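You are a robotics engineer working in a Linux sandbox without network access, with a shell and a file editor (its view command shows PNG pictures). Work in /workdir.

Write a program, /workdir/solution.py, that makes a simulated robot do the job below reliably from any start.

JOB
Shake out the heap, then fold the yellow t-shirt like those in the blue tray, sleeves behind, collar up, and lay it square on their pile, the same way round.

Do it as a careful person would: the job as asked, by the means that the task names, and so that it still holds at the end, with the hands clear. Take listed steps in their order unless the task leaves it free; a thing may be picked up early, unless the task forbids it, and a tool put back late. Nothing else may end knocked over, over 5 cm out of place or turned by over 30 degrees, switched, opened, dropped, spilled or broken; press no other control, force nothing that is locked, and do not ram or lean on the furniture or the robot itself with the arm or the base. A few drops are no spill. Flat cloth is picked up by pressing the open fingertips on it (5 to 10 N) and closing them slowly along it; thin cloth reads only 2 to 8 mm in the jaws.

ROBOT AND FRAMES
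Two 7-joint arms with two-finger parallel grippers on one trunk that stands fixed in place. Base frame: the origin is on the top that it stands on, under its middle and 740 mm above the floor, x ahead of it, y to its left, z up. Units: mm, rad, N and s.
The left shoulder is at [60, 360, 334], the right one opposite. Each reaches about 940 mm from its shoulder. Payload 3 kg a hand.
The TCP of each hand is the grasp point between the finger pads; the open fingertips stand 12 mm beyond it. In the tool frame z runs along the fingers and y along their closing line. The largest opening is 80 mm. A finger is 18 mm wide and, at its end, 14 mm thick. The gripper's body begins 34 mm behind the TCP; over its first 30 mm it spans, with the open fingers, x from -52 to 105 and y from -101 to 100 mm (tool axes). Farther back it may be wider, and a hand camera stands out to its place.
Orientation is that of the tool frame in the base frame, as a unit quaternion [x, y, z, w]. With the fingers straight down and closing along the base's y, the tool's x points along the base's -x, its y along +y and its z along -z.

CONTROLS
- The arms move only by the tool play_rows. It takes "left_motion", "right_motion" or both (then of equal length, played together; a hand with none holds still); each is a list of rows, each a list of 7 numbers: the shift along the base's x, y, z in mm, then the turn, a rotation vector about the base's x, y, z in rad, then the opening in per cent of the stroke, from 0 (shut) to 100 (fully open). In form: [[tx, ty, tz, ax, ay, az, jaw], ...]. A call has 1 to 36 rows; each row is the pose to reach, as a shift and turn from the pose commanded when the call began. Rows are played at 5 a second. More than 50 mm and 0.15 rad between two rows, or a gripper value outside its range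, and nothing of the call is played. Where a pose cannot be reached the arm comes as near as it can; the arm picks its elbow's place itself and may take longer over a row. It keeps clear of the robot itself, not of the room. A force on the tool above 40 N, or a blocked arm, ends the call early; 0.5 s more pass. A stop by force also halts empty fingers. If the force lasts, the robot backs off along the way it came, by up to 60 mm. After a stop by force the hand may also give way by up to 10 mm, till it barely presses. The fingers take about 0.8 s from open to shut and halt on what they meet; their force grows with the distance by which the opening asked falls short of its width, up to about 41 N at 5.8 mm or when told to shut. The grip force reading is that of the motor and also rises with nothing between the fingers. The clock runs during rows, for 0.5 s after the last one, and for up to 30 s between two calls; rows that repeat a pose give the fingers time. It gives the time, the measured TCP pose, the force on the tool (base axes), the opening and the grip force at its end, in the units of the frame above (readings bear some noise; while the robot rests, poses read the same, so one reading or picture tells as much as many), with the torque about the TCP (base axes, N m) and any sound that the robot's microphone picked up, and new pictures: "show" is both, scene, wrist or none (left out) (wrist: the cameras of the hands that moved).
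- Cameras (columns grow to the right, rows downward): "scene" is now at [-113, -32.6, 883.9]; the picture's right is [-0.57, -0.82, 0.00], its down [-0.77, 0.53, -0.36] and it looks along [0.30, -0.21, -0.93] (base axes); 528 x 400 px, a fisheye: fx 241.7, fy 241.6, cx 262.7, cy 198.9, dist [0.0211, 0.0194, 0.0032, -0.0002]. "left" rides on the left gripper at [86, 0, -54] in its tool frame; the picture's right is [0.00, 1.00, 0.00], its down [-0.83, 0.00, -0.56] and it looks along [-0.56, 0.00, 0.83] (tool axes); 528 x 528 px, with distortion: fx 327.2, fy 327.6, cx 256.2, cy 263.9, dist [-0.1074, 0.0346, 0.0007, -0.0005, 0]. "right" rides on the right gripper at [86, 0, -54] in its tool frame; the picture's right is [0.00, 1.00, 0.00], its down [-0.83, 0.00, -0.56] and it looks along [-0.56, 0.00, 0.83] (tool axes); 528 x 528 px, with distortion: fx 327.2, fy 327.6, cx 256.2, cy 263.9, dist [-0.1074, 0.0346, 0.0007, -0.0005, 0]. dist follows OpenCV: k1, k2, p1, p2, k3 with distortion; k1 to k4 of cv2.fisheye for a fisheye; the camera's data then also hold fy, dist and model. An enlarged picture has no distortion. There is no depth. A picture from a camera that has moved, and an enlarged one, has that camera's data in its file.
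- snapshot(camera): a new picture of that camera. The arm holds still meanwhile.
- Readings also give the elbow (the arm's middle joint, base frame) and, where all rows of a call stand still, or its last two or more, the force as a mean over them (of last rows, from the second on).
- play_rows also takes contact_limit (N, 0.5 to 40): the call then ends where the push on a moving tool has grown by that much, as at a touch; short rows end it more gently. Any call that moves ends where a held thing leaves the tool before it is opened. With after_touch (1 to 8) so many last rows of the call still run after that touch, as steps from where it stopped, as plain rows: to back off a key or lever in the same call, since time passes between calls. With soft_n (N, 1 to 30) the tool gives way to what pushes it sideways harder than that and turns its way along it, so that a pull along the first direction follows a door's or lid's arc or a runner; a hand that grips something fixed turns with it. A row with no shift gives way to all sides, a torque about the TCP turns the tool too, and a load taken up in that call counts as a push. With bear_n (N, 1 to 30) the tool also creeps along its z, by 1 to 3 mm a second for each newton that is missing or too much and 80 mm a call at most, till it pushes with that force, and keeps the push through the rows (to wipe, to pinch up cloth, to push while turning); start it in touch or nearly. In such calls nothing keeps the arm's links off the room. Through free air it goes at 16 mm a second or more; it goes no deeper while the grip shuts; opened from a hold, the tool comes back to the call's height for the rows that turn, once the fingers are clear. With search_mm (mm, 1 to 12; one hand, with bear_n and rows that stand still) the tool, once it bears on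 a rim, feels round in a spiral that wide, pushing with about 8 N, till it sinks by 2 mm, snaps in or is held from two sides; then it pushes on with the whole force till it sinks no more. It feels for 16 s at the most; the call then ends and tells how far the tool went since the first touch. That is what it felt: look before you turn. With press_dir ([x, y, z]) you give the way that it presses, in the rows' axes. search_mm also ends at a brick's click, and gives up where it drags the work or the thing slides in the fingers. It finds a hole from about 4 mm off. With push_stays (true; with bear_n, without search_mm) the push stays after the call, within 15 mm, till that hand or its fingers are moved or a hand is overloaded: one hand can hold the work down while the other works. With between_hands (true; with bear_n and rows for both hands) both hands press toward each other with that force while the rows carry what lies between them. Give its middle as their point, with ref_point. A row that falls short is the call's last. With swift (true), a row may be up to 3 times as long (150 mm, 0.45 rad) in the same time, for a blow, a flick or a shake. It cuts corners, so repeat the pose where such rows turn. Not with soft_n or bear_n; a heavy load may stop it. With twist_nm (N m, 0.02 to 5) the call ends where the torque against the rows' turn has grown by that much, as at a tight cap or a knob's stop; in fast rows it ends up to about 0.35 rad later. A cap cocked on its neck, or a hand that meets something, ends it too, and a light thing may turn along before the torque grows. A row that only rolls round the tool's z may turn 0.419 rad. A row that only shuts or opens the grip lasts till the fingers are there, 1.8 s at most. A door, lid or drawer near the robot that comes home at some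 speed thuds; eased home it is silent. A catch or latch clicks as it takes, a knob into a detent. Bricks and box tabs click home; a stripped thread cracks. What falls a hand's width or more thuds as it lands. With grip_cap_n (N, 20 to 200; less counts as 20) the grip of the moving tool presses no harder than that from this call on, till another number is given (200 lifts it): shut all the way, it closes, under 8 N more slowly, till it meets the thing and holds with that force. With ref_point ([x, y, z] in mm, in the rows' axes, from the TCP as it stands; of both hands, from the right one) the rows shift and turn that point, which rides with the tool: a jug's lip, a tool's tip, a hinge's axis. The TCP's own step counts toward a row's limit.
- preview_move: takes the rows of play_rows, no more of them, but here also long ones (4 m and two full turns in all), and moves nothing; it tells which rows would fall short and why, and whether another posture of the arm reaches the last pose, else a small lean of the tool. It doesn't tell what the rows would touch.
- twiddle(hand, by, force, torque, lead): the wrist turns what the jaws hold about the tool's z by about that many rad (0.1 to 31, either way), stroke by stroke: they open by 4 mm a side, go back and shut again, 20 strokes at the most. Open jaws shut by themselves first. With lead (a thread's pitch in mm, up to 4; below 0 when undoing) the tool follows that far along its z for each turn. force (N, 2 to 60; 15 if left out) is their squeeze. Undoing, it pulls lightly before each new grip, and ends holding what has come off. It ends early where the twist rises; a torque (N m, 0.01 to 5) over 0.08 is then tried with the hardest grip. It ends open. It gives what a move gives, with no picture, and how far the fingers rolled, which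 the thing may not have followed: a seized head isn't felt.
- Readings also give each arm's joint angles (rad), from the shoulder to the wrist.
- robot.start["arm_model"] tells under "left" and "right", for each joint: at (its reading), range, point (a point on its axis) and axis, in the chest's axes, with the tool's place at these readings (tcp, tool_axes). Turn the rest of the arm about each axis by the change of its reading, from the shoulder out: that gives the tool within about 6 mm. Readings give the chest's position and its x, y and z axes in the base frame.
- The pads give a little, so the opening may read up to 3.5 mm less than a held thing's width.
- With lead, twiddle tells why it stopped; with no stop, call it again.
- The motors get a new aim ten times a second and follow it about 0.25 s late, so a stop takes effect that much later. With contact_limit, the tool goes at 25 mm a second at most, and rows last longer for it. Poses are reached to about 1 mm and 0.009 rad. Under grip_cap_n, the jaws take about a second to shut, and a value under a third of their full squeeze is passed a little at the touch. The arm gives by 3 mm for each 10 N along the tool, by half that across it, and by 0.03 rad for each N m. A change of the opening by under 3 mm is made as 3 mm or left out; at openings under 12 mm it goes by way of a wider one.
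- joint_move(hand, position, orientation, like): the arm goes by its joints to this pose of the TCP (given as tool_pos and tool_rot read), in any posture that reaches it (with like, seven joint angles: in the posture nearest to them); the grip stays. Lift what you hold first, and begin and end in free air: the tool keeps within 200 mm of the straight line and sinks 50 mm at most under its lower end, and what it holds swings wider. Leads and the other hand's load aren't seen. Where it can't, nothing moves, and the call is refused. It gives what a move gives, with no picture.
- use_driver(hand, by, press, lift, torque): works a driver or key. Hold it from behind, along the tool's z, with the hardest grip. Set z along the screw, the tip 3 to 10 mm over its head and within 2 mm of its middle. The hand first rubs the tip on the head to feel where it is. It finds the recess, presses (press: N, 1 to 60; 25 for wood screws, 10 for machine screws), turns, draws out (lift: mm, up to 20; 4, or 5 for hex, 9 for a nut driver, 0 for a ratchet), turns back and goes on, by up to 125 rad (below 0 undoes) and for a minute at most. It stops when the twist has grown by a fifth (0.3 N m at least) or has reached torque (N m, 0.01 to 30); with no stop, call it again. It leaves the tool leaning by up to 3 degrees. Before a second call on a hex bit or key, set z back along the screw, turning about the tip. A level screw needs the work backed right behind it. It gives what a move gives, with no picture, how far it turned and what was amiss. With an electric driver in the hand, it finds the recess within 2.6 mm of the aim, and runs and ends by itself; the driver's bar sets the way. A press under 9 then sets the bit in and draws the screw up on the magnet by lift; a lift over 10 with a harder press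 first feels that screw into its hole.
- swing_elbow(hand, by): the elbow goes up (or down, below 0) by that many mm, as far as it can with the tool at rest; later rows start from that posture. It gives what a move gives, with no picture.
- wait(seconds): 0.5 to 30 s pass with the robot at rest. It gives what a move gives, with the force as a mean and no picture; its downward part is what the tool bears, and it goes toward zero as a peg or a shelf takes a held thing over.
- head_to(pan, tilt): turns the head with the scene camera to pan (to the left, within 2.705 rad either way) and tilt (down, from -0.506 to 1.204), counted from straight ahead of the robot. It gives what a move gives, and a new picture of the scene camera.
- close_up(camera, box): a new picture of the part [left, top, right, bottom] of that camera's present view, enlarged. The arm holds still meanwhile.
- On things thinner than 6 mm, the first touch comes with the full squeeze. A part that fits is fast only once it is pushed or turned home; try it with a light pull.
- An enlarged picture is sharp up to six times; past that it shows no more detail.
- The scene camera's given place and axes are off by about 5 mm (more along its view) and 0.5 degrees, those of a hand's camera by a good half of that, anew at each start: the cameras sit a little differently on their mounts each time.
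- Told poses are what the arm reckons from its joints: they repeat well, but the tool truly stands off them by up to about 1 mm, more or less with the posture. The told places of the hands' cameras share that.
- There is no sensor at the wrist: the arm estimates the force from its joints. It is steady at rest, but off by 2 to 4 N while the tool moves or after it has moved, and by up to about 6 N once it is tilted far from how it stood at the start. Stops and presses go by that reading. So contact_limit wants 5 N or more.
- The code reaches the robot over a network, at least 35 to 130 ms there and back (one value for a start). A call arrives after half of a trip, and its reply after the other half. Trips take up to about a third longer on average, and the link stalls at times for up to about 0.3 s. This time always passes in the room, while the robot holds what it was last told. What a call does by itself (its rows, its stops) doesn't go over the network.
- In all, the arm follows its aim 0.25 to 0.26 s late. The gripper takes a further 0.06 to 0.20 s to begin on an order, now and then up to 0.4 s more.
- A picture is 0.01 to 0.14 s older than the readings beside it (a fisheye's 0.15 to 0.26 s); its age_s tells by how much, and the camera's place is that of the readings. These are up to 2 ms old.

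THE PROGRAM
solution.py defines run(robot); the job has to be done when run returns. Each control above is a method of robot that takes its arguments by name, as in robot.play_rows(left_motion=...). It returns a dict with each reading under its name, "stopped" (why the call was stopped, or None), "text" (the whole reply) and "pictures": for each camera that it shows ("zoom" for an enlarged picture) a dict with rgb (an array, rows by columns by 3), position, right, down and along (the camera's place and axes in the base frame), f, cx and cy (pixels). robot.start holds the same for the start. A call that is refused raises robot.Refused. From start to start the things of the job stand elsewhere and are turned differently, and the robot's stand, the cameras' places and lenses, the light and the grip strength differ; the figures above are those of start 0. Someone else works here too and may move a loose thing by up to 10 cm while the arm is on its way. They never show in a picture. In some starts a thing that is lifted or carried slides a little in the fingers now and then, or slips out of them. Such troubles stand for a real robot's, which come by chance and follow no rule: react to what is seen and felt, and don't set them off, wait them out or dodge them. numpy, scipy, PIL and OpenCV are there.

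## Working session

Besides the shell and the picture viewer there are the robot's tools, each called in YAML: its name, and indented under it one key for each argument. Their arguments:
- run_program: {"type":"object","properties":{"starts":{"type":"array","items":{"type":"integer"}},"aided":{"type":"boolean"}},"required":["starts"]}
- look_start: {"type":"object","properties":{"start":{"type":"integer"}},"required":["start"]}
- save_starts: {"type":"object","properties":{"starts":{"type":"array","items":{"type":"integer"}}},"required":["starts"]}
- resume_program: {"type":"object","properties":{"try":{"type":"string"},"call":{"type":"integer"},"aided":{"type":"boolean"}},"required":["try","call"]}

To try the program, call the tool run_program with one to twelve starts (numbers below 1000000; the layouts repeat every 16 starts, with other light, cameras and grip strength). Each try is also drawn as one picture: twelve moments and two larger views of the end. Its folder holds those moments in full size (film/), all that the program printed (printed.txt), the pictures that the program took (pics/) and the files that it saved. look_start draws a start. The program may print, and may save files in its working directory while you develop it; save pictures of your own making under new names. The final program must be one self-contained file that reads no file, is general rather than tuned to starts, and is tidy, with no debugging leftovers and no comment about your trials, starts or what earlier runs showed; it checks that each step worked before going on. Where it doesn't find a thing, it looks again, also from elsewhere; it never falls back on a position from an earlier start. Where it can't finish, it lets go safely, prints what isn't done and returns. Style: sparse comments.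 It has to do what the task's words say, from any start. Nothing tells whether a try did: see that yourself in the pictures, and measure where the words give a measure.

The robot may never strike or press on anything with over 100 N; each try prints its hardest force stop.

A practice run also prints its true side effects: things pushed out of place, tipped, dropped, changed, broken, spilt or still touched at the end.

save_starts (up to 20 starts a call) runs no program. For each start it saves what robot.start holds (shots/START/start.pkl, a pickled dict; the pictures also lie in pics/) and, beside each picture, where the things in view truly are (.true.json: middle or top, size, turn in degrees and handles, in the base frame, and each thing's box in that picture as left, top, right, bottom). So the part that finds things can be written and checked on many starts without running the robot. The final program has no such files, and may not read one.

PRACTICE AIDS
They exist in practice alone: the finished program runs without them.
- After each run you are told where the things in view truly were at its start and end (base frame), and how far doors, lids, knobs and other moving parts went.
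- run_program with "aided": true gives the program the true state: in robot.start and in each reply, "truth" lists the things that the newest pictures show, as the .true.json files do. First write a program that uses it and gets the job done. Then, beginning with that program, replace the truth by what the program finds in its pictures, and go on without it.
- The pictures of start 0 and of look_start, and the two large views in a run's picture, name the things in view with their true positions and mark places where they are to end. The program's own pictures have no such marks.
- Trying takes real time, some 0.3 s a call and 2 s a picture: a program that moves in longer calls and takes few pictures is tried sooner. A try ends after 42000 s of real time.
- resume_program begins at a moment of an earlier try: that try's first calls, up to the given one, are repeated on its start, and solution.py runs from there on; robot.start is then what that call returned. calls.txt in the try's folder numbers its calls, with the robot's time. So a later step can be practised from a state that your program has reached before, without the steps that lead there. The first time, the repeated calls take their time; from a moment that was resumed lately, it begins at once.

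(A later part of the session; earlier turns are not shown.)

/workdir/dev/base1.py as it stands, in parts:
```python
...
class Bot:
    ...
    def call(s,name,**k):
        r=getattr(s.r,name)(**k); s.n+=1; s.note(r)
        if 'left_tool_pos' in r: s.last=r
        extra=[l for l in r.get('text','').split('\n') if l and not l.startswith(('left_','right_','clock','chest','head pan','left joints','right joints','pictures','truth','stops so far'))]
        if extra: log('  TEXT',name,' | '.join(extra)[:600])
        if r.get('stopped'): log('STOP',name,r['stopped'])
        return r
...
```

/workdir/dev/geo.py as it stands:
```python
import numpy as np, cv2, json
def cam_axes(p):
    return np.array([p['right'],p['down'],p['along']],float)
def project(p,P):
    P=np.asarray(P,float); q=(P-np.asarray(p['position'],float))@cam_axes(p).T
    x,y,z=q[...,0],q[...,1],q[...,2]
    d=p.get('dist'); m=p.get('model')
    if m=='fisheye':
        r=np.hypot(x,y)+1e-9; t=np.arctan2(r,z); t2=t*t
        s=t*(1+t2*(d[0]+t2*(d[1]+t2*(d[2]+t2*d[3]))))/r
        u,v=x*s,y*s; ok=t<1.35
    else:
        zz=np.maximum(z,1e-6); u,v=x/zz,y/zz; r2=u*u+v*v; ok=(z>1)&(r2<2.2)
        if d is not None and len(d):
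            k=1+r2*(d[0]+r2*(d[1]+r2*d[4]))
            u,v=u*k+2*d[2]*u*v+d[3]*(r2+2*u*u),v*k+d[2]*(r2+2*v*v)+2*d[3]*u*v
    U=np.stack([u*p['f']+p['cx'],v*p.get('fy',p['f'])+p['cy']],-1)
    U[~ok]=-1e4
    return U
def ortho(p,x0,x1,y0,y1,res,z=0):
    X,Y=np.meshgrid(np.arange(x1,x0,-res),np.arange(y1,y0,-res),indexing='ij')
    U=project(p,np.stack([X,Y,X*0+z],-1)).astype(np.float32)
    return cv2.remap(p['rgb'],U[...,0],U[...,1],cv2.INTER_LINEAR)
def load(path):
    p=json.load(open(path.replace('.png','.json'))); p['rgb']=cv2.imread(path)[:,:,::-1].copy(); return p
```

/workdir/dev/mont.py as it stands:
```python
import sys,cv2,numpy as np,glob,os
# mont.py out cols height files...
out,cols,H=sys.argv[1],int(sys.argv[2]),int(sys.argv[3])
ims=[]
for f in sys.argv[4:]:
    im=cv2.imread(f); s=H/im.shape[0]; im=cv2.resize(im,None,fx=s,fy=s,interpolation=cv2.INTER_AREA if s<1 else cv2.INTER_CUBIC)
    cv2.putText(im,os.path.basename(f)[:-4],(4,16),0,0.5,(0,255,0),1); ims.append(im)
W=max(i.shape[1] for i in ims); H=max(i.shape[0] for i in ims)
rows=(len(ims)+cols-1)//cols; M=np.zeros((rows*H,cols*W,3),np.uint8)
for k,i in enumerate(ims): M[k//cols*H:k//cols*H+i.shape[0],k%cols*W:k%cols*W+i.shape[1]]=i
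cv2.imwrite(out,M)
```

```bash
cd /workdir; cat runs/007_start10/log.txt | cut -c1-200; grep -E "STOP|TEXT|MISSED|Error" runs/007_start*/log.txt | cut -c1-220
```

```text
(50, 11, 0, 22, 'none')
1  t=4.2 real=10 l: [364, 270, 130] F[-0.1, 1.8, 1.5] gap 48.0 r: [380, -520, 330] F[-0.8, 1.6, -0.6] gap 80.0
2  t=7.3 real=155 l: [364, 270, 62] F[-0.3, 0.5, 1.7] gap 3.5 r: [380, -520, 330] F[0.0, 1.8, -0.7] gap 80.0
3  t=10.2 real=268 l: [430, -61, 500] F[-1.1, 1.5, 0.6] gap 3.5 r: [380, -520, 330] F[-0.5, 0.9, -0.5] gap 80.0
  TEXT close_up 1.51 times; it has an f, cx and cy of its own
shot 1 hang1 [[424.0, -48.0, 115.0], [455.0, -83.0, 183.0], [468.0, -45.0, 347.0], [422.0, -138.0, 218.0]] [512.0, -69.0, 438.0] 0.12 508.0
6  t=14.7 real=456 l: [430, 200, 185] F[-0.5, 0.0, 1.9] gap 3.5 r: [380, -519, 330] F[0.1, 1.0, -0.4] gap 80.0
7  t=18.3 real=571 l: [430, 200, 185] F[0.0, -0.3, 1.4] gap 3.5 r: [422, -78, 206] F[-0.1, -0.2, 0.2] gap 80.0
  TEXT snapshot taken
shot 2 tip1 [[439.0, -51.0, 2.0], [486.0, 24.0, 2.0], [458.0, 202.0, 29.0], [455.0, -13.0, 30.0]] [503.0, 184.0, 113.0] 0.19 193.0
9  t=20.5 real=632 l: [430, 200, 185] F[0.0, -0.4, 1.4] gap 3.5 r: [439, -28, 14] F[-1.1, 0.0, 12.6] gap 40.2
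  TEXT snapshot taken
shot 3 down [[441.0, -51.0, 2.0], [486.0, 24.0, 2.0], [458.0, 202.0, 29.0], [455.0, -13.0, 29.0]] [503.0, 185.0, 113.0] 0.19 193.0
11  t=22.8 real=717 l: [430, 200, 185] F[0.0, -0.4, 1.4] gap 3.5 r: [439, -28, 14] F[-2.5, 0.3, 7.1] gap 4.4
12  t=24.6 real=786 l: [430, 200, 185] F[0.0, -0.5, 1.4] gap 3.5 r: [438, -29, 56] F[-1.7, -0.2, -1.0] gap 4.4
  TEXT snapshot taken
shot 4 pinched [[434.0, -50.0, 45.0], [490.0, 23.0, 2.0], [455.0, 202.0, 29.0], [457.0, -11.0, 61.0]] [502.0, 186.0, 112.0] 0.18 193.0
14  t=27.9 real=882 l: [400, 480, 330] F[-1.7, -0.2, 2.3] gap 64.6 r: [438, -29, 56] F[-1.4, 0.0, -1.1] gap 4.4
15  t=30.8 real=959 l: [400, 480, 330] F[-0.2, -0.6, 2.4] gap 64.6 r: [430, 30, 666] F[0.6, 0.6, -0.9] gap 4.3
  TEXT close_up 1.37 times; it has an f, cx and cy of its own
shot 5 hang2 [[419.0, 11.0, 655.0], [469.0, 24.0, 415.0], [496.0, 14.0, 202.0], [433.0, 120.0, 374.0]] [373.0, 26.0, 267.0] 0.09 681.0
len 463.0 468.5161790162641 2
17  t=34.2 real=1044 l: [400, 480, 330] F[-0.1, -0.8, 1.8] gap 64.6 r: [430, -200, 263] F[0.8, 0.9, -1.3] gap 4.3
18  t=37.4 real=1113 l: [422, 77, 206] F[-0.6, 0.4, 0.8] gap 64.6 r: [430, -199, 263] F[1.7, 1.4, -1.0] gap 4.3
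  TEXT snapshot taken
shot 6 tip2 [[420.0, -218.0, 252.0], [443.0, -217.0, 12.0], [514.0, 38.0, 1.0], [469.0, -14.0, 33.0]] [357.0, 11.0, 4.0] 0.24 278.0
20  t=39.7 real=1174 l: [508, 17, 19] F[-2.7, 2.2, 18.2] gap 40.8 r: [430, -199, 263] F[1.4, 1.5, -0.9] gap 4.3
  TEXT snapshot taken
shot 7 down [[420.0, -218.0, 252.0], [444.0, -217.0, 12.0], [514.0, 37.0, 1.0], [469.0, -13.0, 25.0]] [356.0, 11.0, 4.0] 0.24 278.0
22  t=42.2 real=1249 l: [506, 16, 19] F[-4.9, 2.5, 22.4] gap 2.4 r: [430, -199, 263] F[1.5, 1.5, -0.9] gap 4.3
23  t=44.0 real=1289 l: [507, 18, 52] F[-0.7, 1.2, 2.2] gap 2.4 r: [430, -200, 263] F[1.6, 1.4, -0.8] gap 4.3
  TEXT snapshot taken
shot 8 pinched [[420.0, -218.0, 252.0], [440.0, -215.0, 11.0], [534.0, 27.0, 1.0], [471.0, -22.0, 37.0]] [365.0, 18.0, 4.0] 0.24 278.0
25  t=47.0 real=1363 l: [479, 207, 480] F[-0.5, 0.1, -0.2] gap 2.4 r: [480, -208, 479] F[-2.0, 0.8, -0.2] gap 4.3
  TEXT close_up 1.51 times; it has an f, cx and cy of its own
shot 9 held [[474.0, -227.0, 468.0], [512.0, -15.0, 299.0], [507.0, 191.0, 431.0], [437.0, -75.0, 211.0]] [462.0, 144.0, 277.0] 0.19 494.0
  TEXT play_rows stopped in row 2 (right hand): the force on the tool changed by as much as was asked; the commanded pose now lies on the row's line, as far along as the tool got
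STOP play_rows stopped in row 2 (right hand): the force on the tool changed by as much as was asked; the commanded pose now lies on the row's line, as far along as the tool got
27  t=48.5 real=1405 l: [480, 215, 480] F[-0.6, -1.7, 2.1] gap 2.4 r: [480, -216, 480] F[-0.8, 3.5, 0.0] gap 4.3
28  t=49.3 real=1423 l: [480, 211, 480] F[0.3, -0.2, 2.0] gap 2.4 r: [480, -211, 479] F[-1.5, 1.8, -0.3] gap 4.3
  TEXT close_up 1.51 times; it has an f, cx and cy of its own
shot 10 spread [[474.0, -230.0, 468.0], [511.0, -15.0, 302.0], [508.0, 193.0, 432.0], [440.0, -71.0, 215.0]] [465.0, 144.0, 277.0] 0.19 495.0
H 264.8
30  t=54.1 real=1573 l: [680, 212, 22] F[-0.8, -1.6, 2.3] gap 2.4 r: [680, -211, 22] F[-1.1, 2.2, 0.0] gap 4.3
{'left': 2, 'right': 0}
31  t=58.1 real=1684 l: [680, 212, 22] F[-0.6, 0.2, 2.2] gap 2.4 r: [436, -141, 493] F[-0.1, 0.7, -0.3] gap 48.0
  TEXT snapshot taken
shot 11 laid [[686.0, -221.0, 16.0], [525.0, -3.0, 2.0], [654.0, 218.0, 1.0], [422.0, -68.0, 10.0]] [483.0, 162.0, 9.0] 0.6 35.0
  TEXT close_up 1.51 times; it has an f, cx and cy of its own
shot 12 laids [[686.0, -221.0, 16.0], [525.0, -3.0, 2.0], [654.0, 218.0, 1.0], [422.0, -68.0, 10.0]] [483.0, 162.0, 9.0] 0.6 35.0
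34  t=61.7 real=1766 l: [680, 212, 22] F[-0.8, 0.1, 2.5] gap 2.4 r: [436, -49, 14] F[-1.8, -1.7, 12.1] gap 39.0
  TEXT snapshot taken
shot 13 down [[686.0, -221.0, 16.0], [525.0, -3.0, 2.0], [654.0, 218.0, 1.0], [420.0, -68.0, 9.0]] [483.0, 162.0, 9.0] 0.6 35.0
36  t=64.6 real=1844 l: [680, 212, 22] F[-0.7, 0.1, 2.4] gap 2.4 r: [437, -49, 14] F[-1.1, 0.0, 6.7] gap 3.8
37  t=65.7 real=1869 l: [680, 212, 22] F[-0.5, -0.1, 2.6] gap 2.4 r: [433, -50, 57] F[1.4, 1.0, -0.2] gap 3.8
  TEXT snapshot taken
shot 14 pinched [[676.0, -221.0, 10.0], [523.0, -3.0, 2.0], [654.0, 218.0, 1.0], [416.0, -65.0, 58.0]] [483.0, 162.0, 9.0] 0.59 61.0
39  t=69.2 real=1965 l: [479, 170, 520] F[-0.8, -0.1, 1.3] gap 2.4 r: [481, -171, 519] F[0.4, 0.9, -1.6] gap 3.8
  TEXT close_up 1.51 times; it has an f, cx and cy of its own
shot 15 held [[485.0, -110.0, 180.0], [519.0, 165.0, 233.0], [513.0, 189.0, 450.0], [475.0, -193.0, 521.0]] [416.0, 17.0, 405.0] 0.21 522.0
  TEXT play_rows stopped in row 4 (right hand): the force on the tool changed by as much as was asked; the commanded pose now lies on the row's line, as far along as the tool got
STOP play_rows stopped in row 4 (right hand): the force on the tool changed by as much as was asked; the commanded pose now lies on the row's line, as far along as the tool got
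41  t=71.8 real=2018 l: [480, 204, 520] F[0.4, -2.7, 0.2] gap 2.4 r: [480, -204, 520] F[-0.6, 5.2, 0.0] gap 3.8
42  t=72.6 real=2040 l: [479, 200, 520] F[-0.6, -0.6, 0.2] gap 2.4 r: [481, -199, 520] F[-0.4, 2.0, -0.8] gap 3.8
  TEXT close_up 1.51 times; it has an f, cx and cy of its own
shot 16 spread [[527.0, -103.0, 206.0], [510.0, 175.0, 234.0], [503.0, 223.0, 439.0], [475.0, -221.0, 520.0]] [434.0, 17.0, 433.0] 0.19 522.0
H 314.4
44  t=77.3 real=2186 l: [660, 198, 22] F[-1.0, -0.8, 1.1] gap 2.5 r: [660, -198, 24] F[-0.7, 1.9, 1.2] gap 3.8
45  t=82.1 real=2244 l: [422, 480, 330] F[-0.3, -0.8, 1.1] gap 48.5 r: [403, -117, 511] F[0.5, 0.1, 0.9] gap 47.6
  TEXT snapshot taken
shot 17 flat [[370.0, -120.0, 2.0], [393.0, 183.0, 2.0], [582.0, 228.0, 10.0], [667.0, -216.0, 19.0]] [578.0, 19.0, 6.0] 0.66 35.0
  TEXT close_up 1.32 times; it has an f, cx and cy of its own
shot 18 flatz [[370.0, -120.0, 2.0], [393.0, 183.0, 2.0], [582.0, 228.0, 10.0], [667.0, -216.0, 19.0]] [578.0, 19.0, 6.0] 0.66 35.0
  TEXT close_up 1.51 times; it has an f, cx and cy of its own
shot 19 flats [[370.0, -120.0, 2.0], [393.0, 183.0, 2.0], [582.0, 228.0, 10.0], [667.0, -216.0, 19.0]] [578.0, 19.0, 6.0] 0.66 35.0
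runs/007_start10/log.txt:  TEXT close_up 1.51 times; it has an f, cx and cy of its own
runs/007_start10/log.txt:  TEXT snapshot taken
runs/007_start10/log.txt:  TEXT snapshot taken
runs/007_start10/log.txt:  TEXT snapshot taken
runs/007_start10/log.txt:  TEXT close_up 1.37 times; it has an f, cx and cy of its own
runs/007_start10/log.txt:  TEXT snapshot taken
runs/007_start10/log.txt:  TEXT snapshot taken
runs/007_start10/log.txt:  TEXT snapshot taken
runs/007_start10/log.txt:  TEXT close_up 1.51 times; it has an f, cx and cy of its own
runs/007_start10/log.txt:  TEXT play_rows stopped in row 2 (right hand): the force on the tool changed by as much as was asked; the commanded pose now lies on the row's line, as far along as the tool got
runs/007_start10/log.txt:STOP play_rows stopped in row 2 (right hand): the force on the tool changed by as much as was asked; the commanded pose now lies on the row's line, as far along as the tool got
runs/007_start10/log.txt:  TEXT close_up 1.51 times; it has an f, cx and cy of its own
runs/007_start10/log.txt:  TEXT snapshot taken
runs/007_start10/log.txt:  TEXT close_up 1.51 times; it has an f, cx and cy of its own
runs/007_start10/log.txt:  TEXT snapshot taken
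runs/007_start10/log.txt:  TEXT snapshot taken
runs/007_start10/log.txt:  TEXT close_up 1.51 times; it has an f, cx and cy of its own
runs/007_start10/log.txt:  TEXT play_rows stopped in row 4 (right hand): the force on the tool changed by as much as was asked; the commanded pose now lies on the row's line, as far along as the tool got
runs/007_start10/log.txt:STOP play_rows stopped in row 4 (right hand): the force on the tool changed by as much as was asked; the commanded pose now lies on the row's line, as far along as the tool got
runs/007_start10/log.txt:  TEXT close_up 1.51 times; it has an f, cx and cy of its own
runs/007_start10/log.txt:  TEXT snapshot taken
runs/007_start10/log.txt:  TEXT close_up 1.32 times; it has an f, cx and cy of its own
runs/007_start10/log.txt:  TEXT close_up 1.51 times; it has an f, cx and cy of its own
runs/007_start13/log.txt:  TEXT close_up 1.51 times; it has an f, cx and cy of its own
runs/007_start13/log.txt:  TEXT snapshot taken
runs/007_start13/log.txt:  TEXT snapshot taken
runs/007_start13/log.txt:  TEXT snapshot taken
runs/007_start13/log.txt:  TEXT close_up 1.37 times; it has an f, cx and cy of its own
runs/007_start13/log.txt:  TEXT snapshot taken
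runs/007_start13/log.txt:  TEXT snapshot taken
runs/007_start13/log.txt:  TEXT snapshot taken
runs/007_start13/log.txt:  TEXT close_up 1.51 times; it has an f, cx and cy of its own
runs/007_start13/log.txt:  TEXT close_up 1.51 times; it has an f, cx and cy of its own
runs/007_start13/log.txt:  TEXT snapshot taken
runs/007_start13/log.txt:  TEXT close_up 1.51 times; it has an f, cx and cy of its own
runs/007_start13/log.txt:  TEXT snapshot taken
runs/007_start13/log.txt:  TEXT snapshot taken
runs/007_start13/log.txt:  TEXT close_up 1.51 times; it has an f, cx and cy of its own
runs/007_start13/log.txt:  TEXT play_rows stopped in row 4 (right hand): the force on the tool changed by as much as was asked; the commanded pose now lies on the row's line, as far along as the tool got
runs/007_start13/log.txt:STOP play_rows stopped in row 4 (right hand): the force on the tool changed by as much as was asked; the commanded pose now lies on the row's line, as far along as the tool got
runs/007_start13/log.txt:  TEXT close_up 1.51 times; it has an f, cx and cy of its own
runs/007_start13/log.txt:  TEXT play_rows left hand out of reach, approached as far as the arm can: row 8 (row 8: joint 2, 4 at its end (1 is at the shoulder); short by 10.0 mm and 0.0 rad) | right hand out of reach, app
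runs/007_start13/log.txt:  TEXT snapshot taken
runs/007_start13/log.txt:  TEXT close_up 1.32 times; it has an f, cx and cy of its own
runs/007_start13/log.txt:  TEXT close_up 1.51 times; it has an f, cx and cy of its own
runs/007_start14/log.txt:  TEXT close_up 1.51 times; it has an f, cx and cy of its own
runs/007_start14/log.txt:  TEXT snapshot taken
runs/007_start14/log.txt:  TEXT snapshot taken
runs/007_start14/log.txt:  TEXT snapshot taken
runs/007_start14/log.txt:  TEXT close_up 1.37 times; it has an f, cx and cy of its own
runs/007_start14/log.txt:  TEXT snapshot taken
runs/007_start14/log.txt:  TEXT snapshot taken
runs/007_start14/log.txt:  TEXT snapshot taken
runs/007_start14/log.txt:  TEXT close_up 1.51 times; it has an f, cx and cy of its own
runs/007_start14/log.txt:  TEXT play_rows stopped in row 4 (right hand): the force on the tool changed by as much as was asked; the commanded pose now lies on the row's line, as far along as the tool got
runs/007_start14/log.txt:STOP play_rows stopped in row 4 (right hand): the force on the tool changed by as much as was asked; the commanded pose now lies on the row's line, as far along as the tool got
runs/007_start14/log.txt:  TEXT close_up 1.51 times; it has an f, cx and cy of its own
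runs/007_start14/log.txt:  TEXT snapshot taken
runs/007_start14/log.txt:  TEXT close_up 1.51 times; it has an f, cx and cy of its own
runs/007_start14/log.txt:  TEXT snapshot taken
runs/007_start14/log.txt:  TEXT snapshot taken
runs/007_start14/log.txt:  TEXT close_up 1.51 times; it has an f, cx and cy of its own
runs/007_start14/log.txt:  TEXT close_up 1.51 times; it has an f, cx and cy of its own
runs/007_start14/log.txt:  TEXT snapshot taken
runs/007_start14/log.txt:  TEXT close_up 1.32 times; it has an f, cx and cy of its own
runs/007_start14/log.txt:  TEXT close_up 1.51 times; it has an f, cx and cy of its own
runs/007_start23/log.txt:  TEXT close_up 1.51 times; it has an f, cx and cy of its own
runs/007_start23/log.txt:  TEXT snapshot taken
runs/007_start23/log.txt:  TEXT snapshot taken
runs/007_start23/log.txt:  TEXT snapshot taken
runs/007_start23/log.txt:  TEXT close_up 1.37 times; it has an f, cx and cy of its own
runs/007_start23/log.txt:  TEXT snapshot taken
runs/007_start23/log.txt:  TEXT snapshot taken
runs/007_start23/log.txt:  TEXT snapshot taken
runs/007_start23/log.txt:  TEXT close_up 1.51 times; it has an f, cx and cy of its own
runs/007_start23/log.txt:  TEXT play_rows stopped in row 3 (right hand): the force on the tool changed by as much as was asked; the commanded pose now lies on the row's line, as far along as the tool got
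runs/007_start23/log.txt:STOP play_rows stopped in row 3 (right hand): the force on the tool changed by as much as was asked; the commanded pose now lies on the row's line, as far along as the tool got
runs/007_start23/log.txt:  TEXT close_up 1.51 times; it has an f, cx and cy of its own
runs/007_start23/log.txt:  TEXT snapshot taken
runs/007_start23/log.txt:  TEXT close_up 1.51 times; it has an f, cx and cy of its own
runs/007_start23/log.txt:  TEXT snapshot taken
runs/007_start23/log.txt:  TEXT snapshot taken
runs/007_start23/log.txt:  TEXT close_up 1.51 times; it has an f, cx and cy of its own
runs/007_start23/log.txt:  TEXT close_up 1.51 times; it has an f, cx and cy of its own
runs/007_start23/log.txt:  TEXT snapshot taken
runs/007_start23/log.txt:  TEXT close_up 1.32 times; it has an f, cx and cy of its own
runs/007_start23/log.txt:  TEXT close_up 1.51 times; it has an f, cx and cy of its own
runs/007_start26/log.txt:  TEXT close_up 1.51 times; it has an f, cx and cy of its own
runs/007_start26/log.txt:  TEXT snapshot taken
runs/007_start26/log.txt:  TEXT snapshot taken
runs/007_start26/log.txt:  TEXT snapshot taken
runs/007_start26/log.txt:  TEXT close_up 1.37 times; it has an f, cx and cy of its own
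runs/007_start26/log.txt:  TEXT snapshot taken
runs/007_start26/log.txt:  TEXT snapshot taken
runs/007_start26/log.txt:  TEXT snapshot taken
runs/007_start26/log.txt:  TEXT close_up 1.51 times; it has an f, cx and cy of its own
runs/007_start26/log.txt:  TEXT play_rows stopped in row 3 (left hand): the force on the tool changed by as much as was asked; the commanded pose now lies on the row's line, as far along as the tool got
runs/007_start26/log.txt:STOP play_rows stopped in row 3 (left hand): the force on the tool changed by as much as was asked; the commanded pose now lies on the row's line, as far along as the tool got
runs/007_start26/log.txt:  TEXT close_up 1.51 times; it has an f, cx and cy of its own
runs/007_start26/log.txt:  TEXT snapshot taken
runs/007_start26/log.txt:  TEXT close_up 1.51 times; it has an f, cx and cy of its own
runs/007_start26/log.txt:  TEXT snapshot taken
runs/007_start26/log.txt:  TEXT snapshot taken
runs/007_start26/log.txt:  TEXT close_up 1.51 times; it has an f, cx and cy of its own
runs/007_start26/log.txt:  TEXT play_rows stopped in row 4 (left hand): the force on the tool changed by as much as was asked; the commanded pose now lies on the row's line, as far along as the tool got
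runs/007_start26/log.txt:STOP play_rows stopped in row 4 (left hand): the force on the tool changed by as much as was asked; the commanded pose now lies on the row's line, as far along as the tool got
runs/007_start26/log.txt:  TEXT close_up 1.51 times; it has an f, cx and cy of its own
runs/007_start26/log.txt:  TEXT snapshot taken
runs/007_start26/log.txt:  TEXT close_up 1.32 times; it has an f, cx and cy of its own
runs/007_start26/log.txt:  TEXT close_up 1.51 times; it has an f, cx and cy of its own
runs/007_start29/log.txt:  TEXT close_up 1.51 times; it has an f, cx and cy of its own
runs/007_start29/log.txt:  TEXT snapshot taken
runs/007_start29/log.txt:  TEXT snapshot taken
runs/007_start29/log.txt:  TEXT snapshot taken
runs/007_start29/log.txt:  TEXT close_up 1.37 times; it has an f, cx and cy of its own
runs/007_start29/log.txt:  TEXT snapshot taken
runs/007_start29/log.txt:  TEXT snapshot taken
runs/007_start29/log.txt:  TEXT snapshot taken
runs/007_start29/log.txt:  TEXT close_up 1.51 times; it has an f, cx and cy of its own
runs/007_start29/log.txt:  TEXT close_up 1.51 times; it has an f, cx and cy of its own
runs/007_start29/log.txt:  TEXT snapshot taken
runs/007_start29/log.txt:  TEXT close_up 1.51 times; it has an f, cx and cy of its own
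runs/007_start29/log.txt:  TEXT snapshot taken
runs/007_start29/log.txt:  TEXT snapshot taken
runs/007_start29/log.txt:  TEXT close_up 1.51 times; it has an f, cx and cy of its own
runs/007_start29/log.txt:  TEXT play_rows stopped in row 4 (right hand): the force on the tool changed by as much as was asked; the commanded pose now lies on the row's line, as far along as the tool got
runs/007_start29/log.txt:STOP play_rows stopped in row 4 (right hand): the force on the tool changed by as much as was asked; the commanded pose now lies on the row's line, as far along as the tool got
runs/007_start29/log.txt:  TEXT close_up 1.51 times; it has an f, cx and cy of its own
runs/007_start29/log.txt:  TEXT snapshot taken
runs/007_start29/log.txt:  TEXT close_up 1.32 times; it has an f, cx and cy of its own
runs/007_start29/log.txt:  TEXT close_up 1.51 times; it has an f, cx and cy of its own
runs/007_start30/log.txt:  TEXT close_up 1.51 times; it has an f, cx and cy of its own
runs/007_start30/log.txt:  TEXT snapshot taken
runs/007_start30/log.txt:  TEXT snapshot taken
runs/007_start30/log.txt:  TEXT snapshot taken
runs/007_start30/log.txt:  TEXT close_up 1.37 times; it has an f, cx and cy of its own
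runs/007_start30/log.txt:  TEXT snapshot taken
runs/007_start30/log.txt:  TEXT snapshot taken
runs/007_start30/log.txt:  TEXT snapshot taken
runs/007_start30/log.txt:  TEXT close_up 1.51 times; it has an f, cx and cy of its own
runs/007_start30/log.txt:  TEXT play_rows stopped in row 4 (left hand): the force on the tool changed by as much as was asked; the commanded pose now lies on the row's line, as far along as the tool got
runs/007_start30/log.txt:STOP play_rows stopped in row 4 (left hand): the force on the tool changed by as much as was asked; the commanded pose now lies on the row's line, as far along as the tool got
runs/007_start30/log.txt:  TEXT close_up 1.51 times; it has an f, cx and cy of its own
runs/007_start30/log.txt:  TEXT snapshot taken
runs/007_start30/log.txt:  TEXT close_up 1.51 times; it has an f, cx and cy of its own
runs/007_start30/log.txt:  TEXT snapshot taken
runs/007_start30/log.txt:  TEXT snapshot taken
runs/007_start30/log.txt:  TEXT close_up 1.51 times; it has an f, cx and cy of its own
runs/007_start30/log.txt:  TEXT play_rows stopped in row 4 (left hand): the force on the tool changed by as much as was asked; the commanded pose now lies on the row's line, as far along as the tool got
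runs/007_start30/log.txt:STOP play_rows stopped in row 4 (left hand): the force on the tool changed by as much as was asked; the commanded pose now lies on the row's line, as far along as the tool got
runs/007_start30/log.txt:  TEXT close_up 1.51 times; it has an f, cx and cy of its own
runs/007_start30/log.txt:  TEXT snapshot taken
runs/007_start30/log.txt:  TEXT close_up 1.32 times; it has an f, cx and cy of its own
runs/007_start30/log.txt:  TEXT close_up 1.51 times; it has an f, cx and cy of its own
runs/007_start7/log.txt:  TEXT play_rows left hand out of reach, approached as far as the arm can: row 2 (row 2: the arm would meet the robot's body; short by 14.0 mm and 0.0 rad)
runs/007_start7/log.txt:  TEXT close_up 1.51 times; it has an f, cx and cy of its own
runs/007_start7/log.txt:  TEXT snapshot taken
runs/007_start7/log.txt:  TEXT play_rows right hand out of reach, approached as far as the arm can: row 4 (row 4: the arm would meet the other arm; short by 36.0 mm and 0.052 rad)
runs/007_start7/log.txt:  TEXT snapshot taken
runs/007_start7/log.txt:  TEXT play_rows right hand out of reach, approached as far as the arm can: row 1 (row 1: the arm would meet the other arm; short by 48.0 mm and 0.0 rad)
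runs/007_start7/log.txt:  TEXT snapshot taken
runs/007_start7/log.txt:MISSED
runs/007_start7/log.txt:  TEXT play_rows right hand out of reach, approached as far as the arm can: row 2 (row 2: the arm would meet the other arm; short by 44.0 mm and 0.0 rad)
runs/007_start7/log.txt:  TEXT play_rows right hand out of reach, approached as far as the arm can: row 1 (row 1: the arm would meet the other arm; short by 46.0 mm and 0.0 rad)
runs/007_start7/log.txt:  TEXT snapshot taken
runs/007_start7/log.txt:    if b.last[h+'_finger_gap']<0.8: raise RuntimeError('missed')
runs/007_start7/log.txt:RuntimeError: missed
```

```bash
cd /workdir; sed -i "s/'pictures','truth','stops so far'))\]/'pictures','truth','stops so far','taken','stopped in')) and 'times; it has' not in l]/" dev/base1.py; R=runs/007_start; python3 dev/mont.py view/m.png 4 440 ${R}29/v{02,05,06,10,11,16,17,18}*.png ${R}10/v{02,05,06,10,11,16,17,18}*.png
```

```text
(no output)
```

View /workdir/view/m.png

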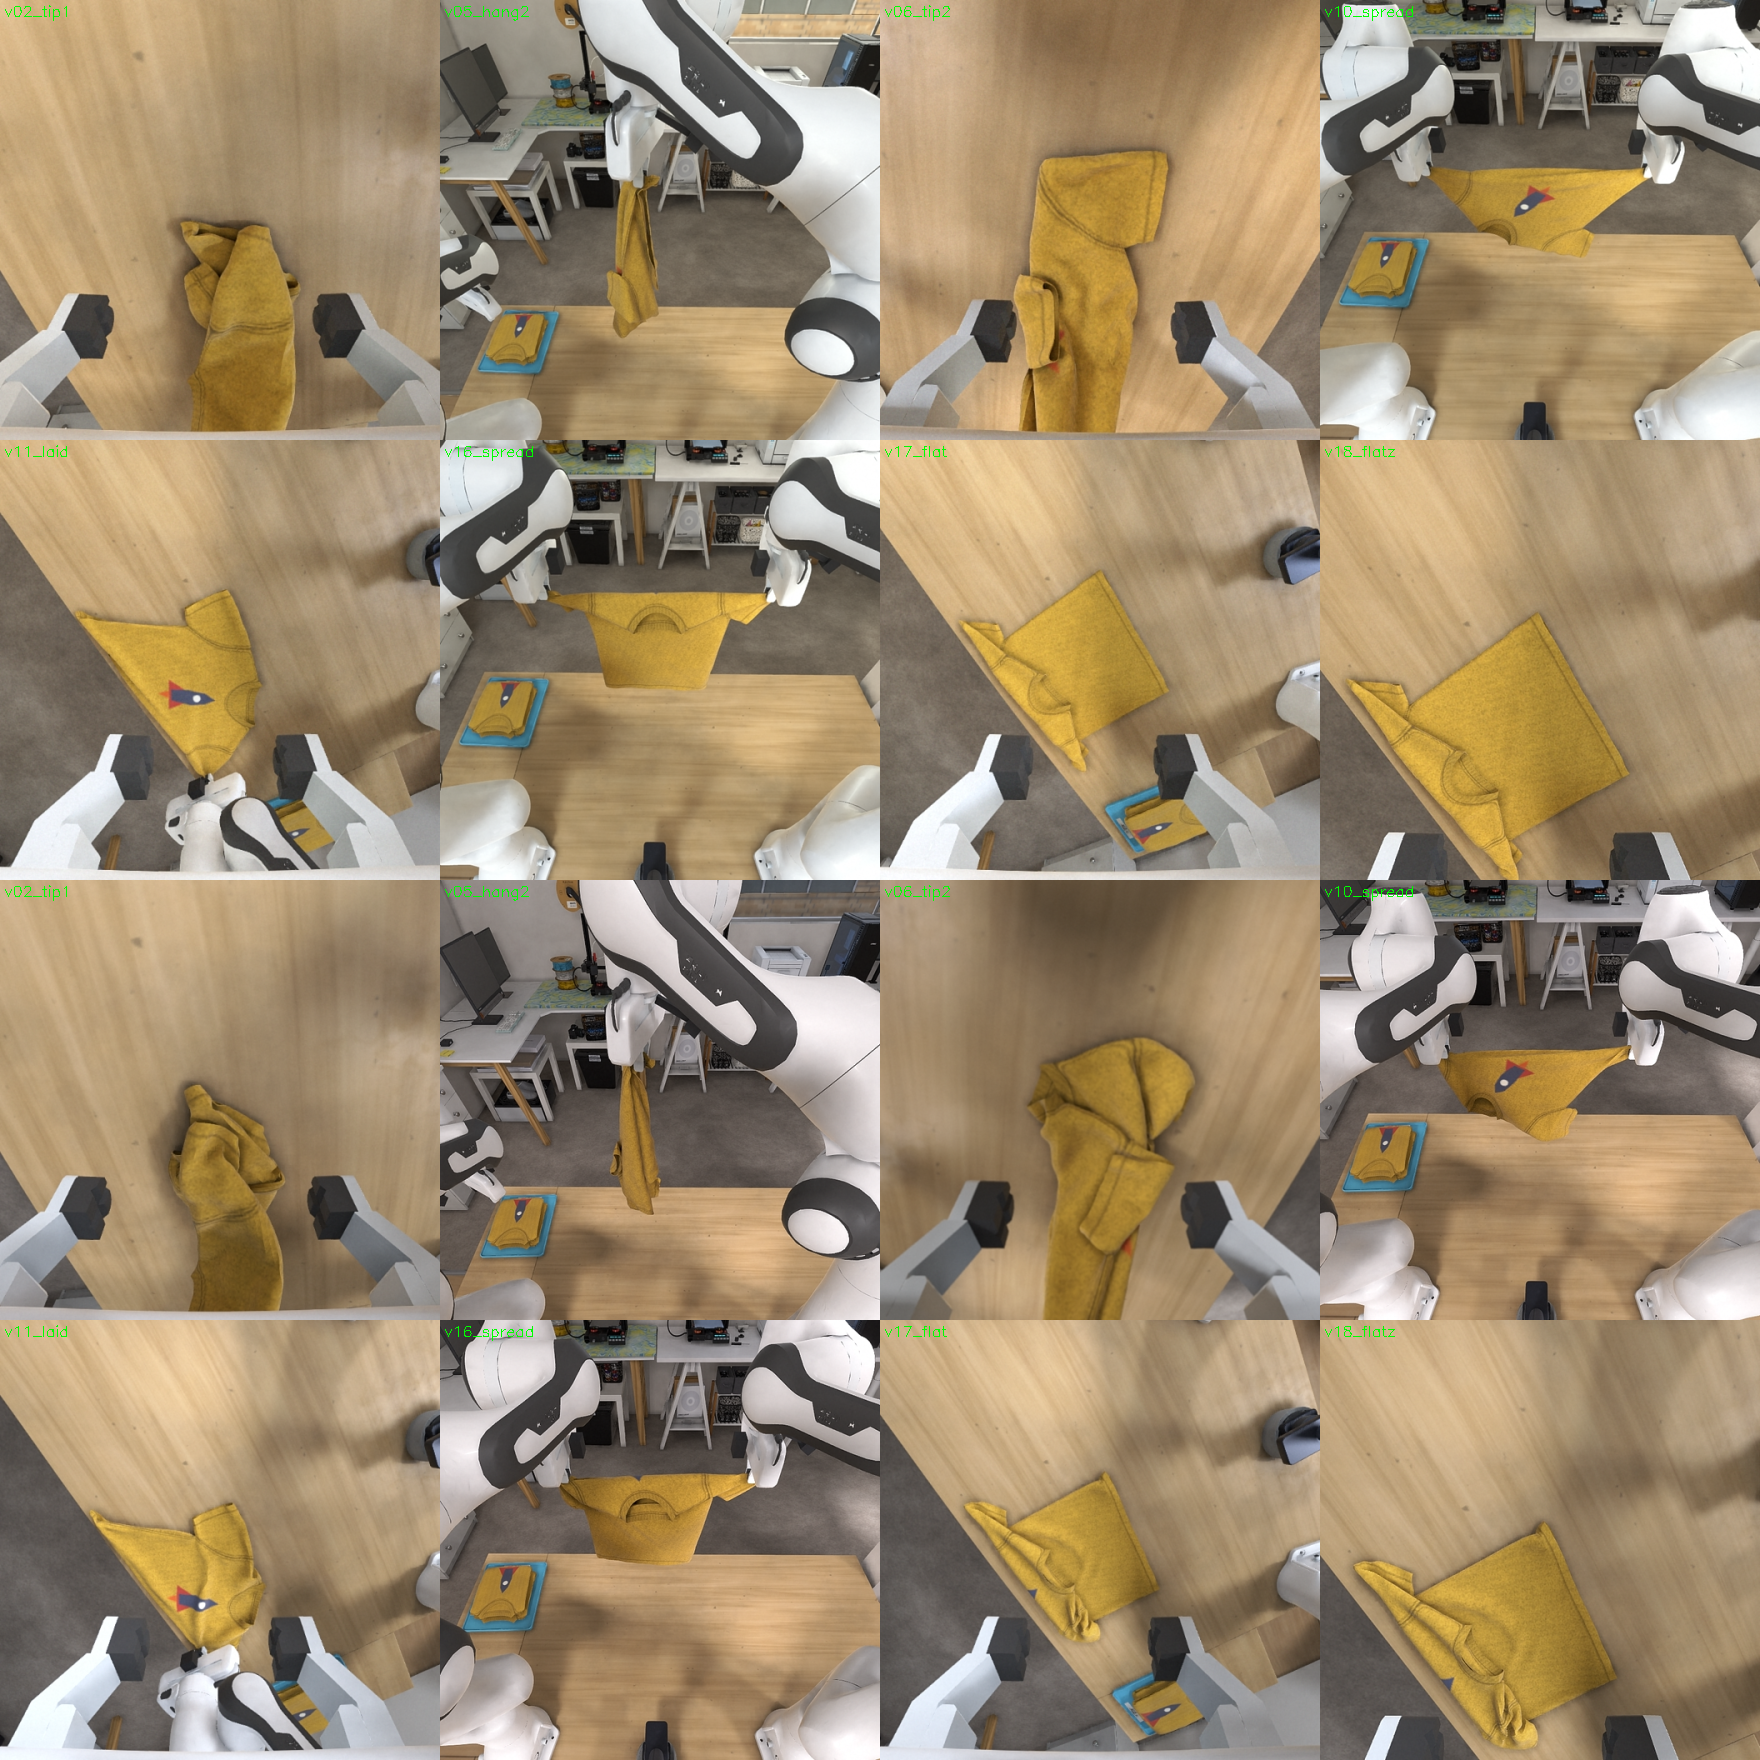

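```bash
cd /workdir; R=runs/007_start; F=""; for s in 13 14 26 23 30; do F="$F $(ls $R$s/v*_tip1.png $R$s/v*_tip2.png $R$s/v*_laid.png $R$s/v*_flatz.png)"; done; python3 dev/mont.py view/m.png 4 380 $F; for s in 13 14 26 29 23 30; do echo == $s; head -1 $R$s/log.txt; grep -E "hang2|len|tip1|laid " $R$s/log.txt | cut -c1-150; grep -B2 pinched $R$s/log.txt | grep -oE "gap [0-9.]+" | tr '\n' ' '; echo; done
```

```text
== 13
(50, 15, 7, 22, 'z')
shot 2 tip1 [[456.0, -38.0, 5.0], [479.0, 36.0, 12.0], [460.0, 186.0, 33.0], [432.0, -16.0, 27.0]] [493.0, 188.0, 109.0] 0.19 192.0
shot 5 hang2 [[420.0, 4.0, 653.0], [506.0, -26.0, 398.0], [461.0, 61.0, 195.0], [425.0, 28.0, 647.0]] [464.0, 10.0, 436.0] 0.11 665.0
len 470.0 471.96712809262465 2
shot 11 laid [[678.0, -268.0, 10.0], [489.0, -43.0, 2.0], [685.0, 245.0, 1.0], [676.0, -243.0, 6.0]] [623.0, 1.0, 2.0] 0.39 31.0
gap 3.6 gap 3.6 gap 4.8 gap 3.6 gap 6.5 gap 3.6 
== 14
(35, 12, 0, 28, 'snap')
shot 2 tip1 [[397.0, -6.0, 2.0], [406.0, 19.0, 14.0], [455.0, 163.0, 42.0], [401.0, -18.0, 33.0]] [484.0, 180.0, 101.0] 0.2 193.0
shot 5 hang2 [[494.0, 23.0, 336.0], [366.0, 36.0, 188.0], [437.0, 45.0, 243.0], [437.0, -10.0, 660.0]] [457.0, 19.0, 474.0] 0.14 668.0
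len 477.0 481.09904385687565 1
shot 11 laid [[514.0, 15.0, 12.0], [696.0, 223.0, 6.0], [410.0, 64.0, 4.0], [696.0, -260.0, 7.0]] [522.0, -170.0, 5.0] 0.56 29.0
gap 3.4 gap 3.6 gap 3.2 gap 3.6 gap 2.7 gap 3.6 
== 26
(60, 10, 0, 18, 'x')
shot 2 tip1 [[440.0, -46.0, 2.0], [471.0, 14.0, 2.0], [457.0, 201.0, 29.0], [447.0, -18.0, 27.0]] [501.0, 190.0, 110.0] 0.2 192.0
shot 5 hang2 [[419.0, 5.0, 652.0], [500.0, -11.0, 413.0], [533.0, 53.0, 203.0], [353.0, 93.0, 353.0]] [424.0, 48.0, 250.0] 0.14 671.0
len 462.0 473.97176076217875 2
shot 11 laid [[728.0, -152.0, -29.0], [543.0, 36.0, 5.0], [690.0, 236.0, 3.0], [455.0, -55.0, 12.0]] [497.0, 199.0, 2.0] 0.56 34.0
gap 3.5 gap 4.0 gap 6.2 gap 4.0 gap 5.5 gap 3.5 
== 29
(40, 11, 0, 20, 'snap')
shot 2 tip1 [[446.0, -28.0, 8.0], [465.0, 28.0, 11.0], [454.0, 196.0, 30.0], [397.0, -17.0, 22.0]] [493.0, 179.0, 109.0] 0.2 192.0
shot 5 hang2 [[429.0, -4.0, 661.0], [421.0, -5.0, 398.0], [493.0, 116.0, 201.0], [408.0, 116.0, 361.0]] [461.0, 5.0, 261.0] 0.13 668.0
len 464.0 476.22171307070835 2
shot 11 laid [[692.0, -262.0, 5.0], [517.0, -38.0, 1.0], [679.0, 262.0, 18.0], [402.0, -131.0, 10.0]] [474.0, 118.0, 2.0] 0.68 21.0
gap 3.4 gap 4.8 gap 3.1 gap 4.8 gap 3.1 gap 3.1 
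== 23
(60, 15, 7, 30, 'none')
shot 2 tip1 [[377.0, -24.0, 2.0], [412.0, 27.0, 20.0], [438.0, 128.0, 59.0], [394.0, -1.0, 47.0]] [489.0, 172.0, 103.0] 0.18 188.0
shot 5 hang2 [[418.0, 8.0, 643.0], [448.0, 47.0, 648.0], [452.0, 51.0, 302.0], [430.0, 17.0, 659.0]] [499.0, 46.0, 473.0] 0.11 685.0
len 363.0 364.986547697309 2
shot 11 laid [[673.0, -189.0, 3.0], [467.0, -34.0, 8.0], [551.0, 203.0, 7.0], [683.0, -175.0, 16.0]] [609.0, 53.0, 2.0] 0.42 42.0
gap 3.4 gap 8.4 gap 3.0 gap 8.2 gap 3.0 gap 7.8 
== 30
(90, 11, 0, 30, 'z')
shot 2 tip1 [[384.0, -33.0, 4.0], [429.0, 24.0, 9.0], [447.0, 150.0, 49.0], [392.0, -13.0, 36.0]] [487.0, 180.0, 106.0] 0.21 195.0
shot 5 hang2 [[424.0, -1.0, 655.0], [461.0, 34.0, 653.0], [472.0, 23.0, 297.0], [430.0, 36.0, 684.0]] [500.0, 49.0, 455.0] 0.09 687.0
len 368.0 370.860000539287 2
shot 11 laid [[680.0, -207.0, 9.0], [511.0, -14.0, 13.0], [676.0, 207.0, 7.0], [540.0, -36.0, 2.0]] [687.0, 180.0, 1.0] 0.32 42.0
gap 4.3 gap 7.9 gap 8.6 gap 7.9 gap 8.6 gap 5.9 
```

View /workdir/view/m.png

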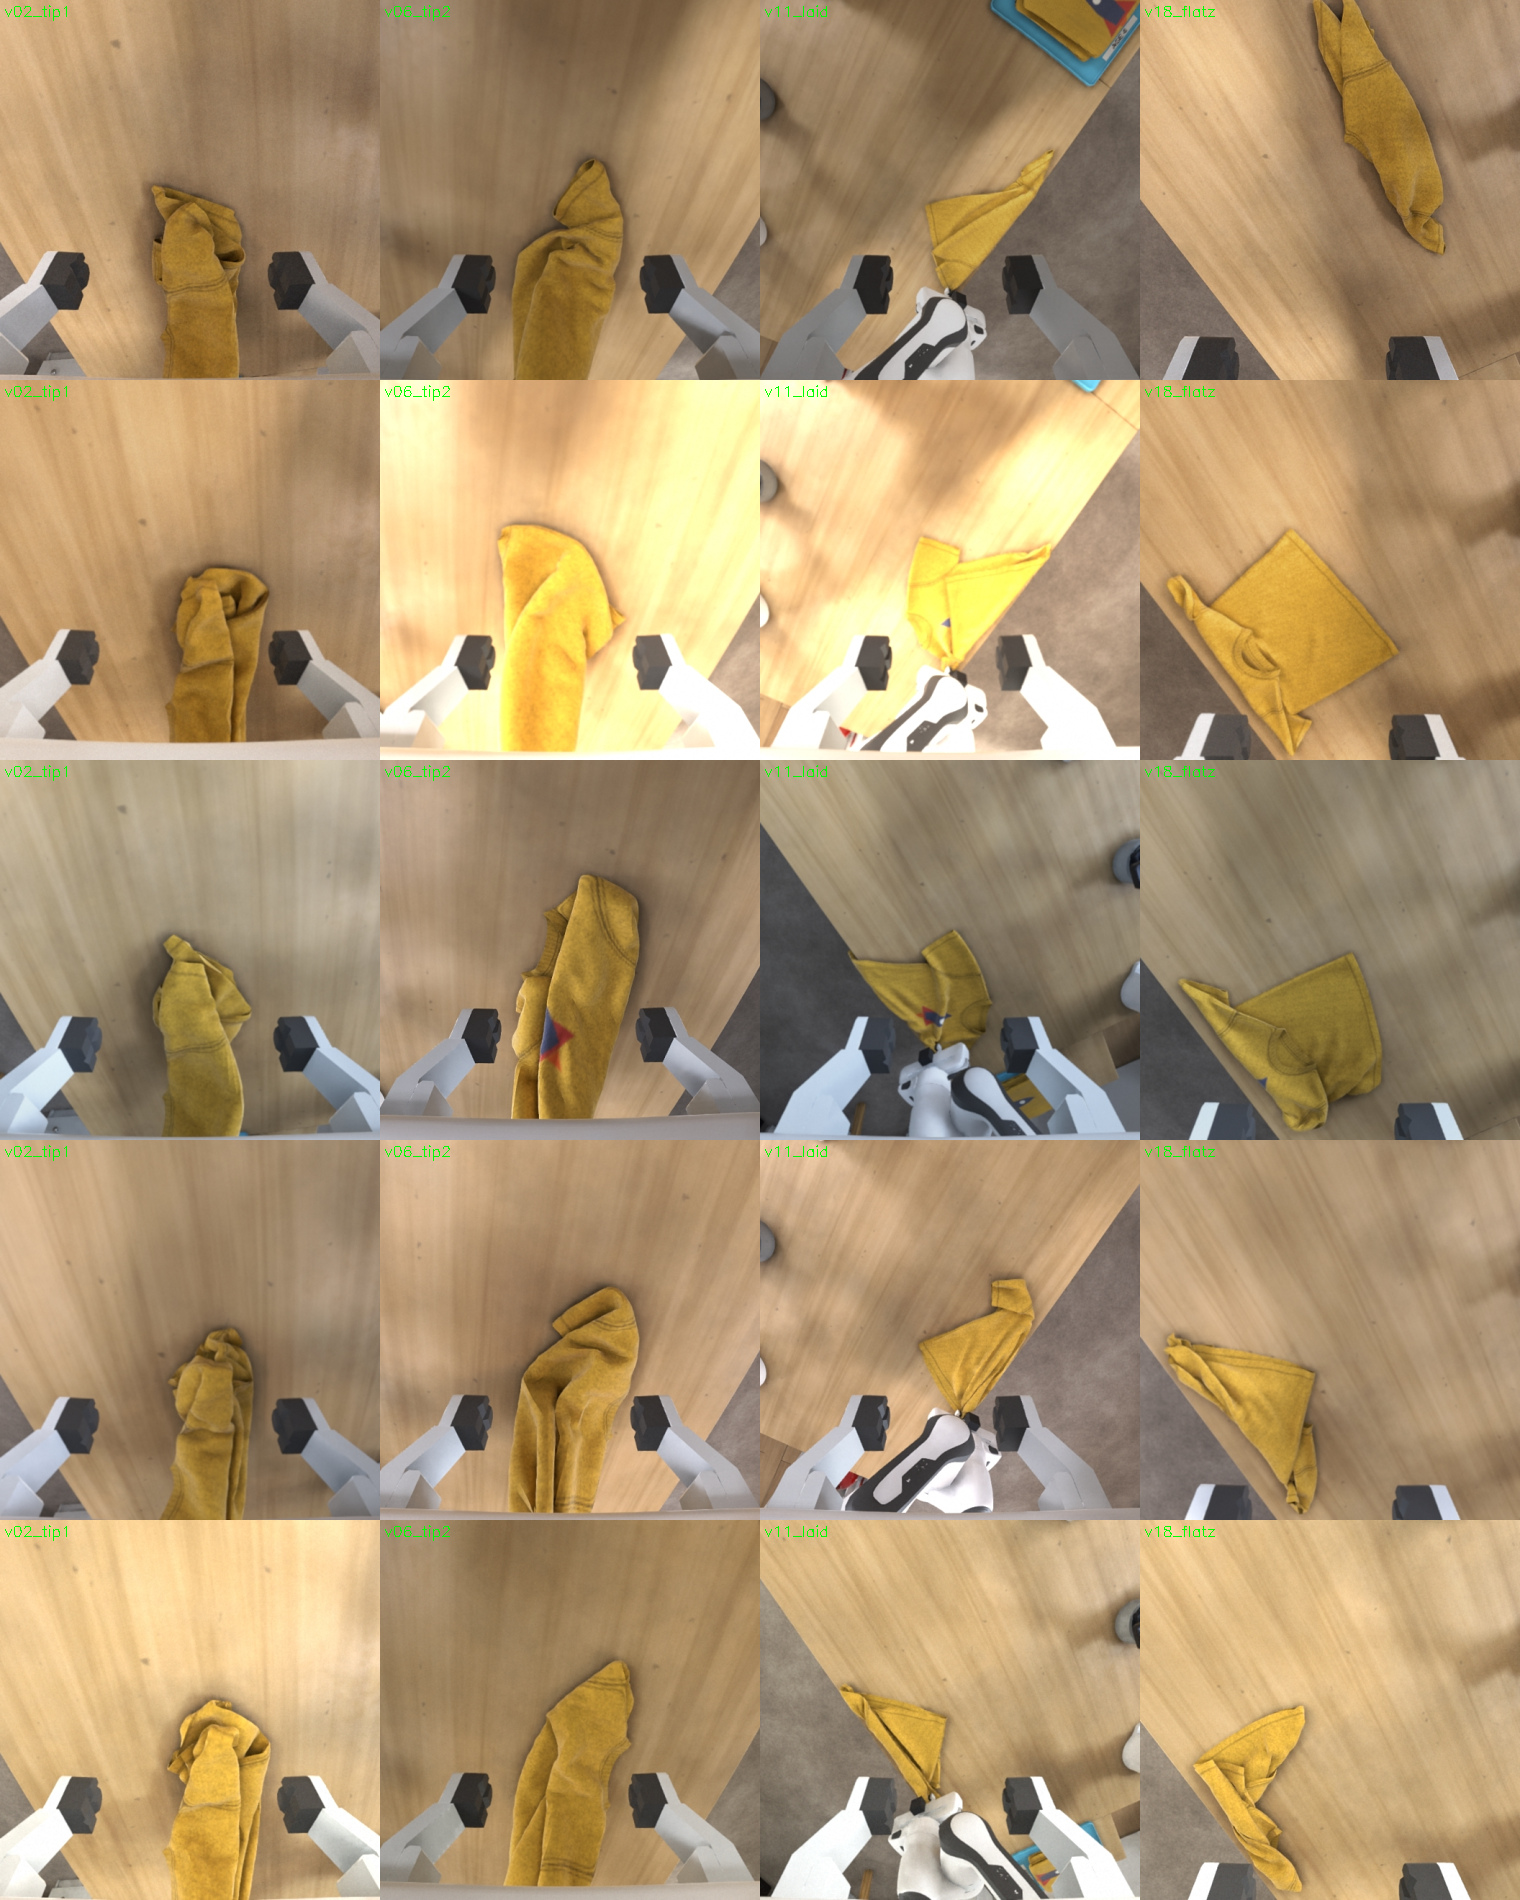

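```bash
cd /workdir; cat >> dev/geo.py <<'EOF'
import pickle,glob
def loadv(pat):
    f=sorted(glob.glob(pat))[0]
    d=pickle.load(open(f[:-4]+'.pkl','rb')); p=d['cam']; p['rgb']=cv2.imread(f[:-4]+'.png')[:,:,::-1].copy(); return p,d
EOF
python3 -c "
import sys;sys.path.insert(0,'dev')
from geo import *
def grid(im,x1,y1,res):
    for x in range(-1000,1000,50):
        r=int((x1-x)/res); cv2.line(im,(0,r),(im.shape[1],r),(255,255,255),1); cv2.putText(im,str(x),(0,r),0,.4,(0,0,0),1)
    for y in range(-1000,1000,50):
        c=int((y1-y)/res); cv2.line(im,(c,0),(c,im.shape[0]),(255,255,255),1); cv2.putText(im,str(y),(c,10),0,.4,(0,0,0),1)
    return im
o=[]
for n in ['v11_laid','v18_flatz']:
    p,d=loadv('runs/007_start29/'+n+'.png')
    o.append(grid(ortho(p,330,730,-300,300,0.5,5)[:,:,::-1].copy(),730,300,.5))
cv2.imwrite('view/m.png',np.vstack(o))
"
```

```text
(no output)
```

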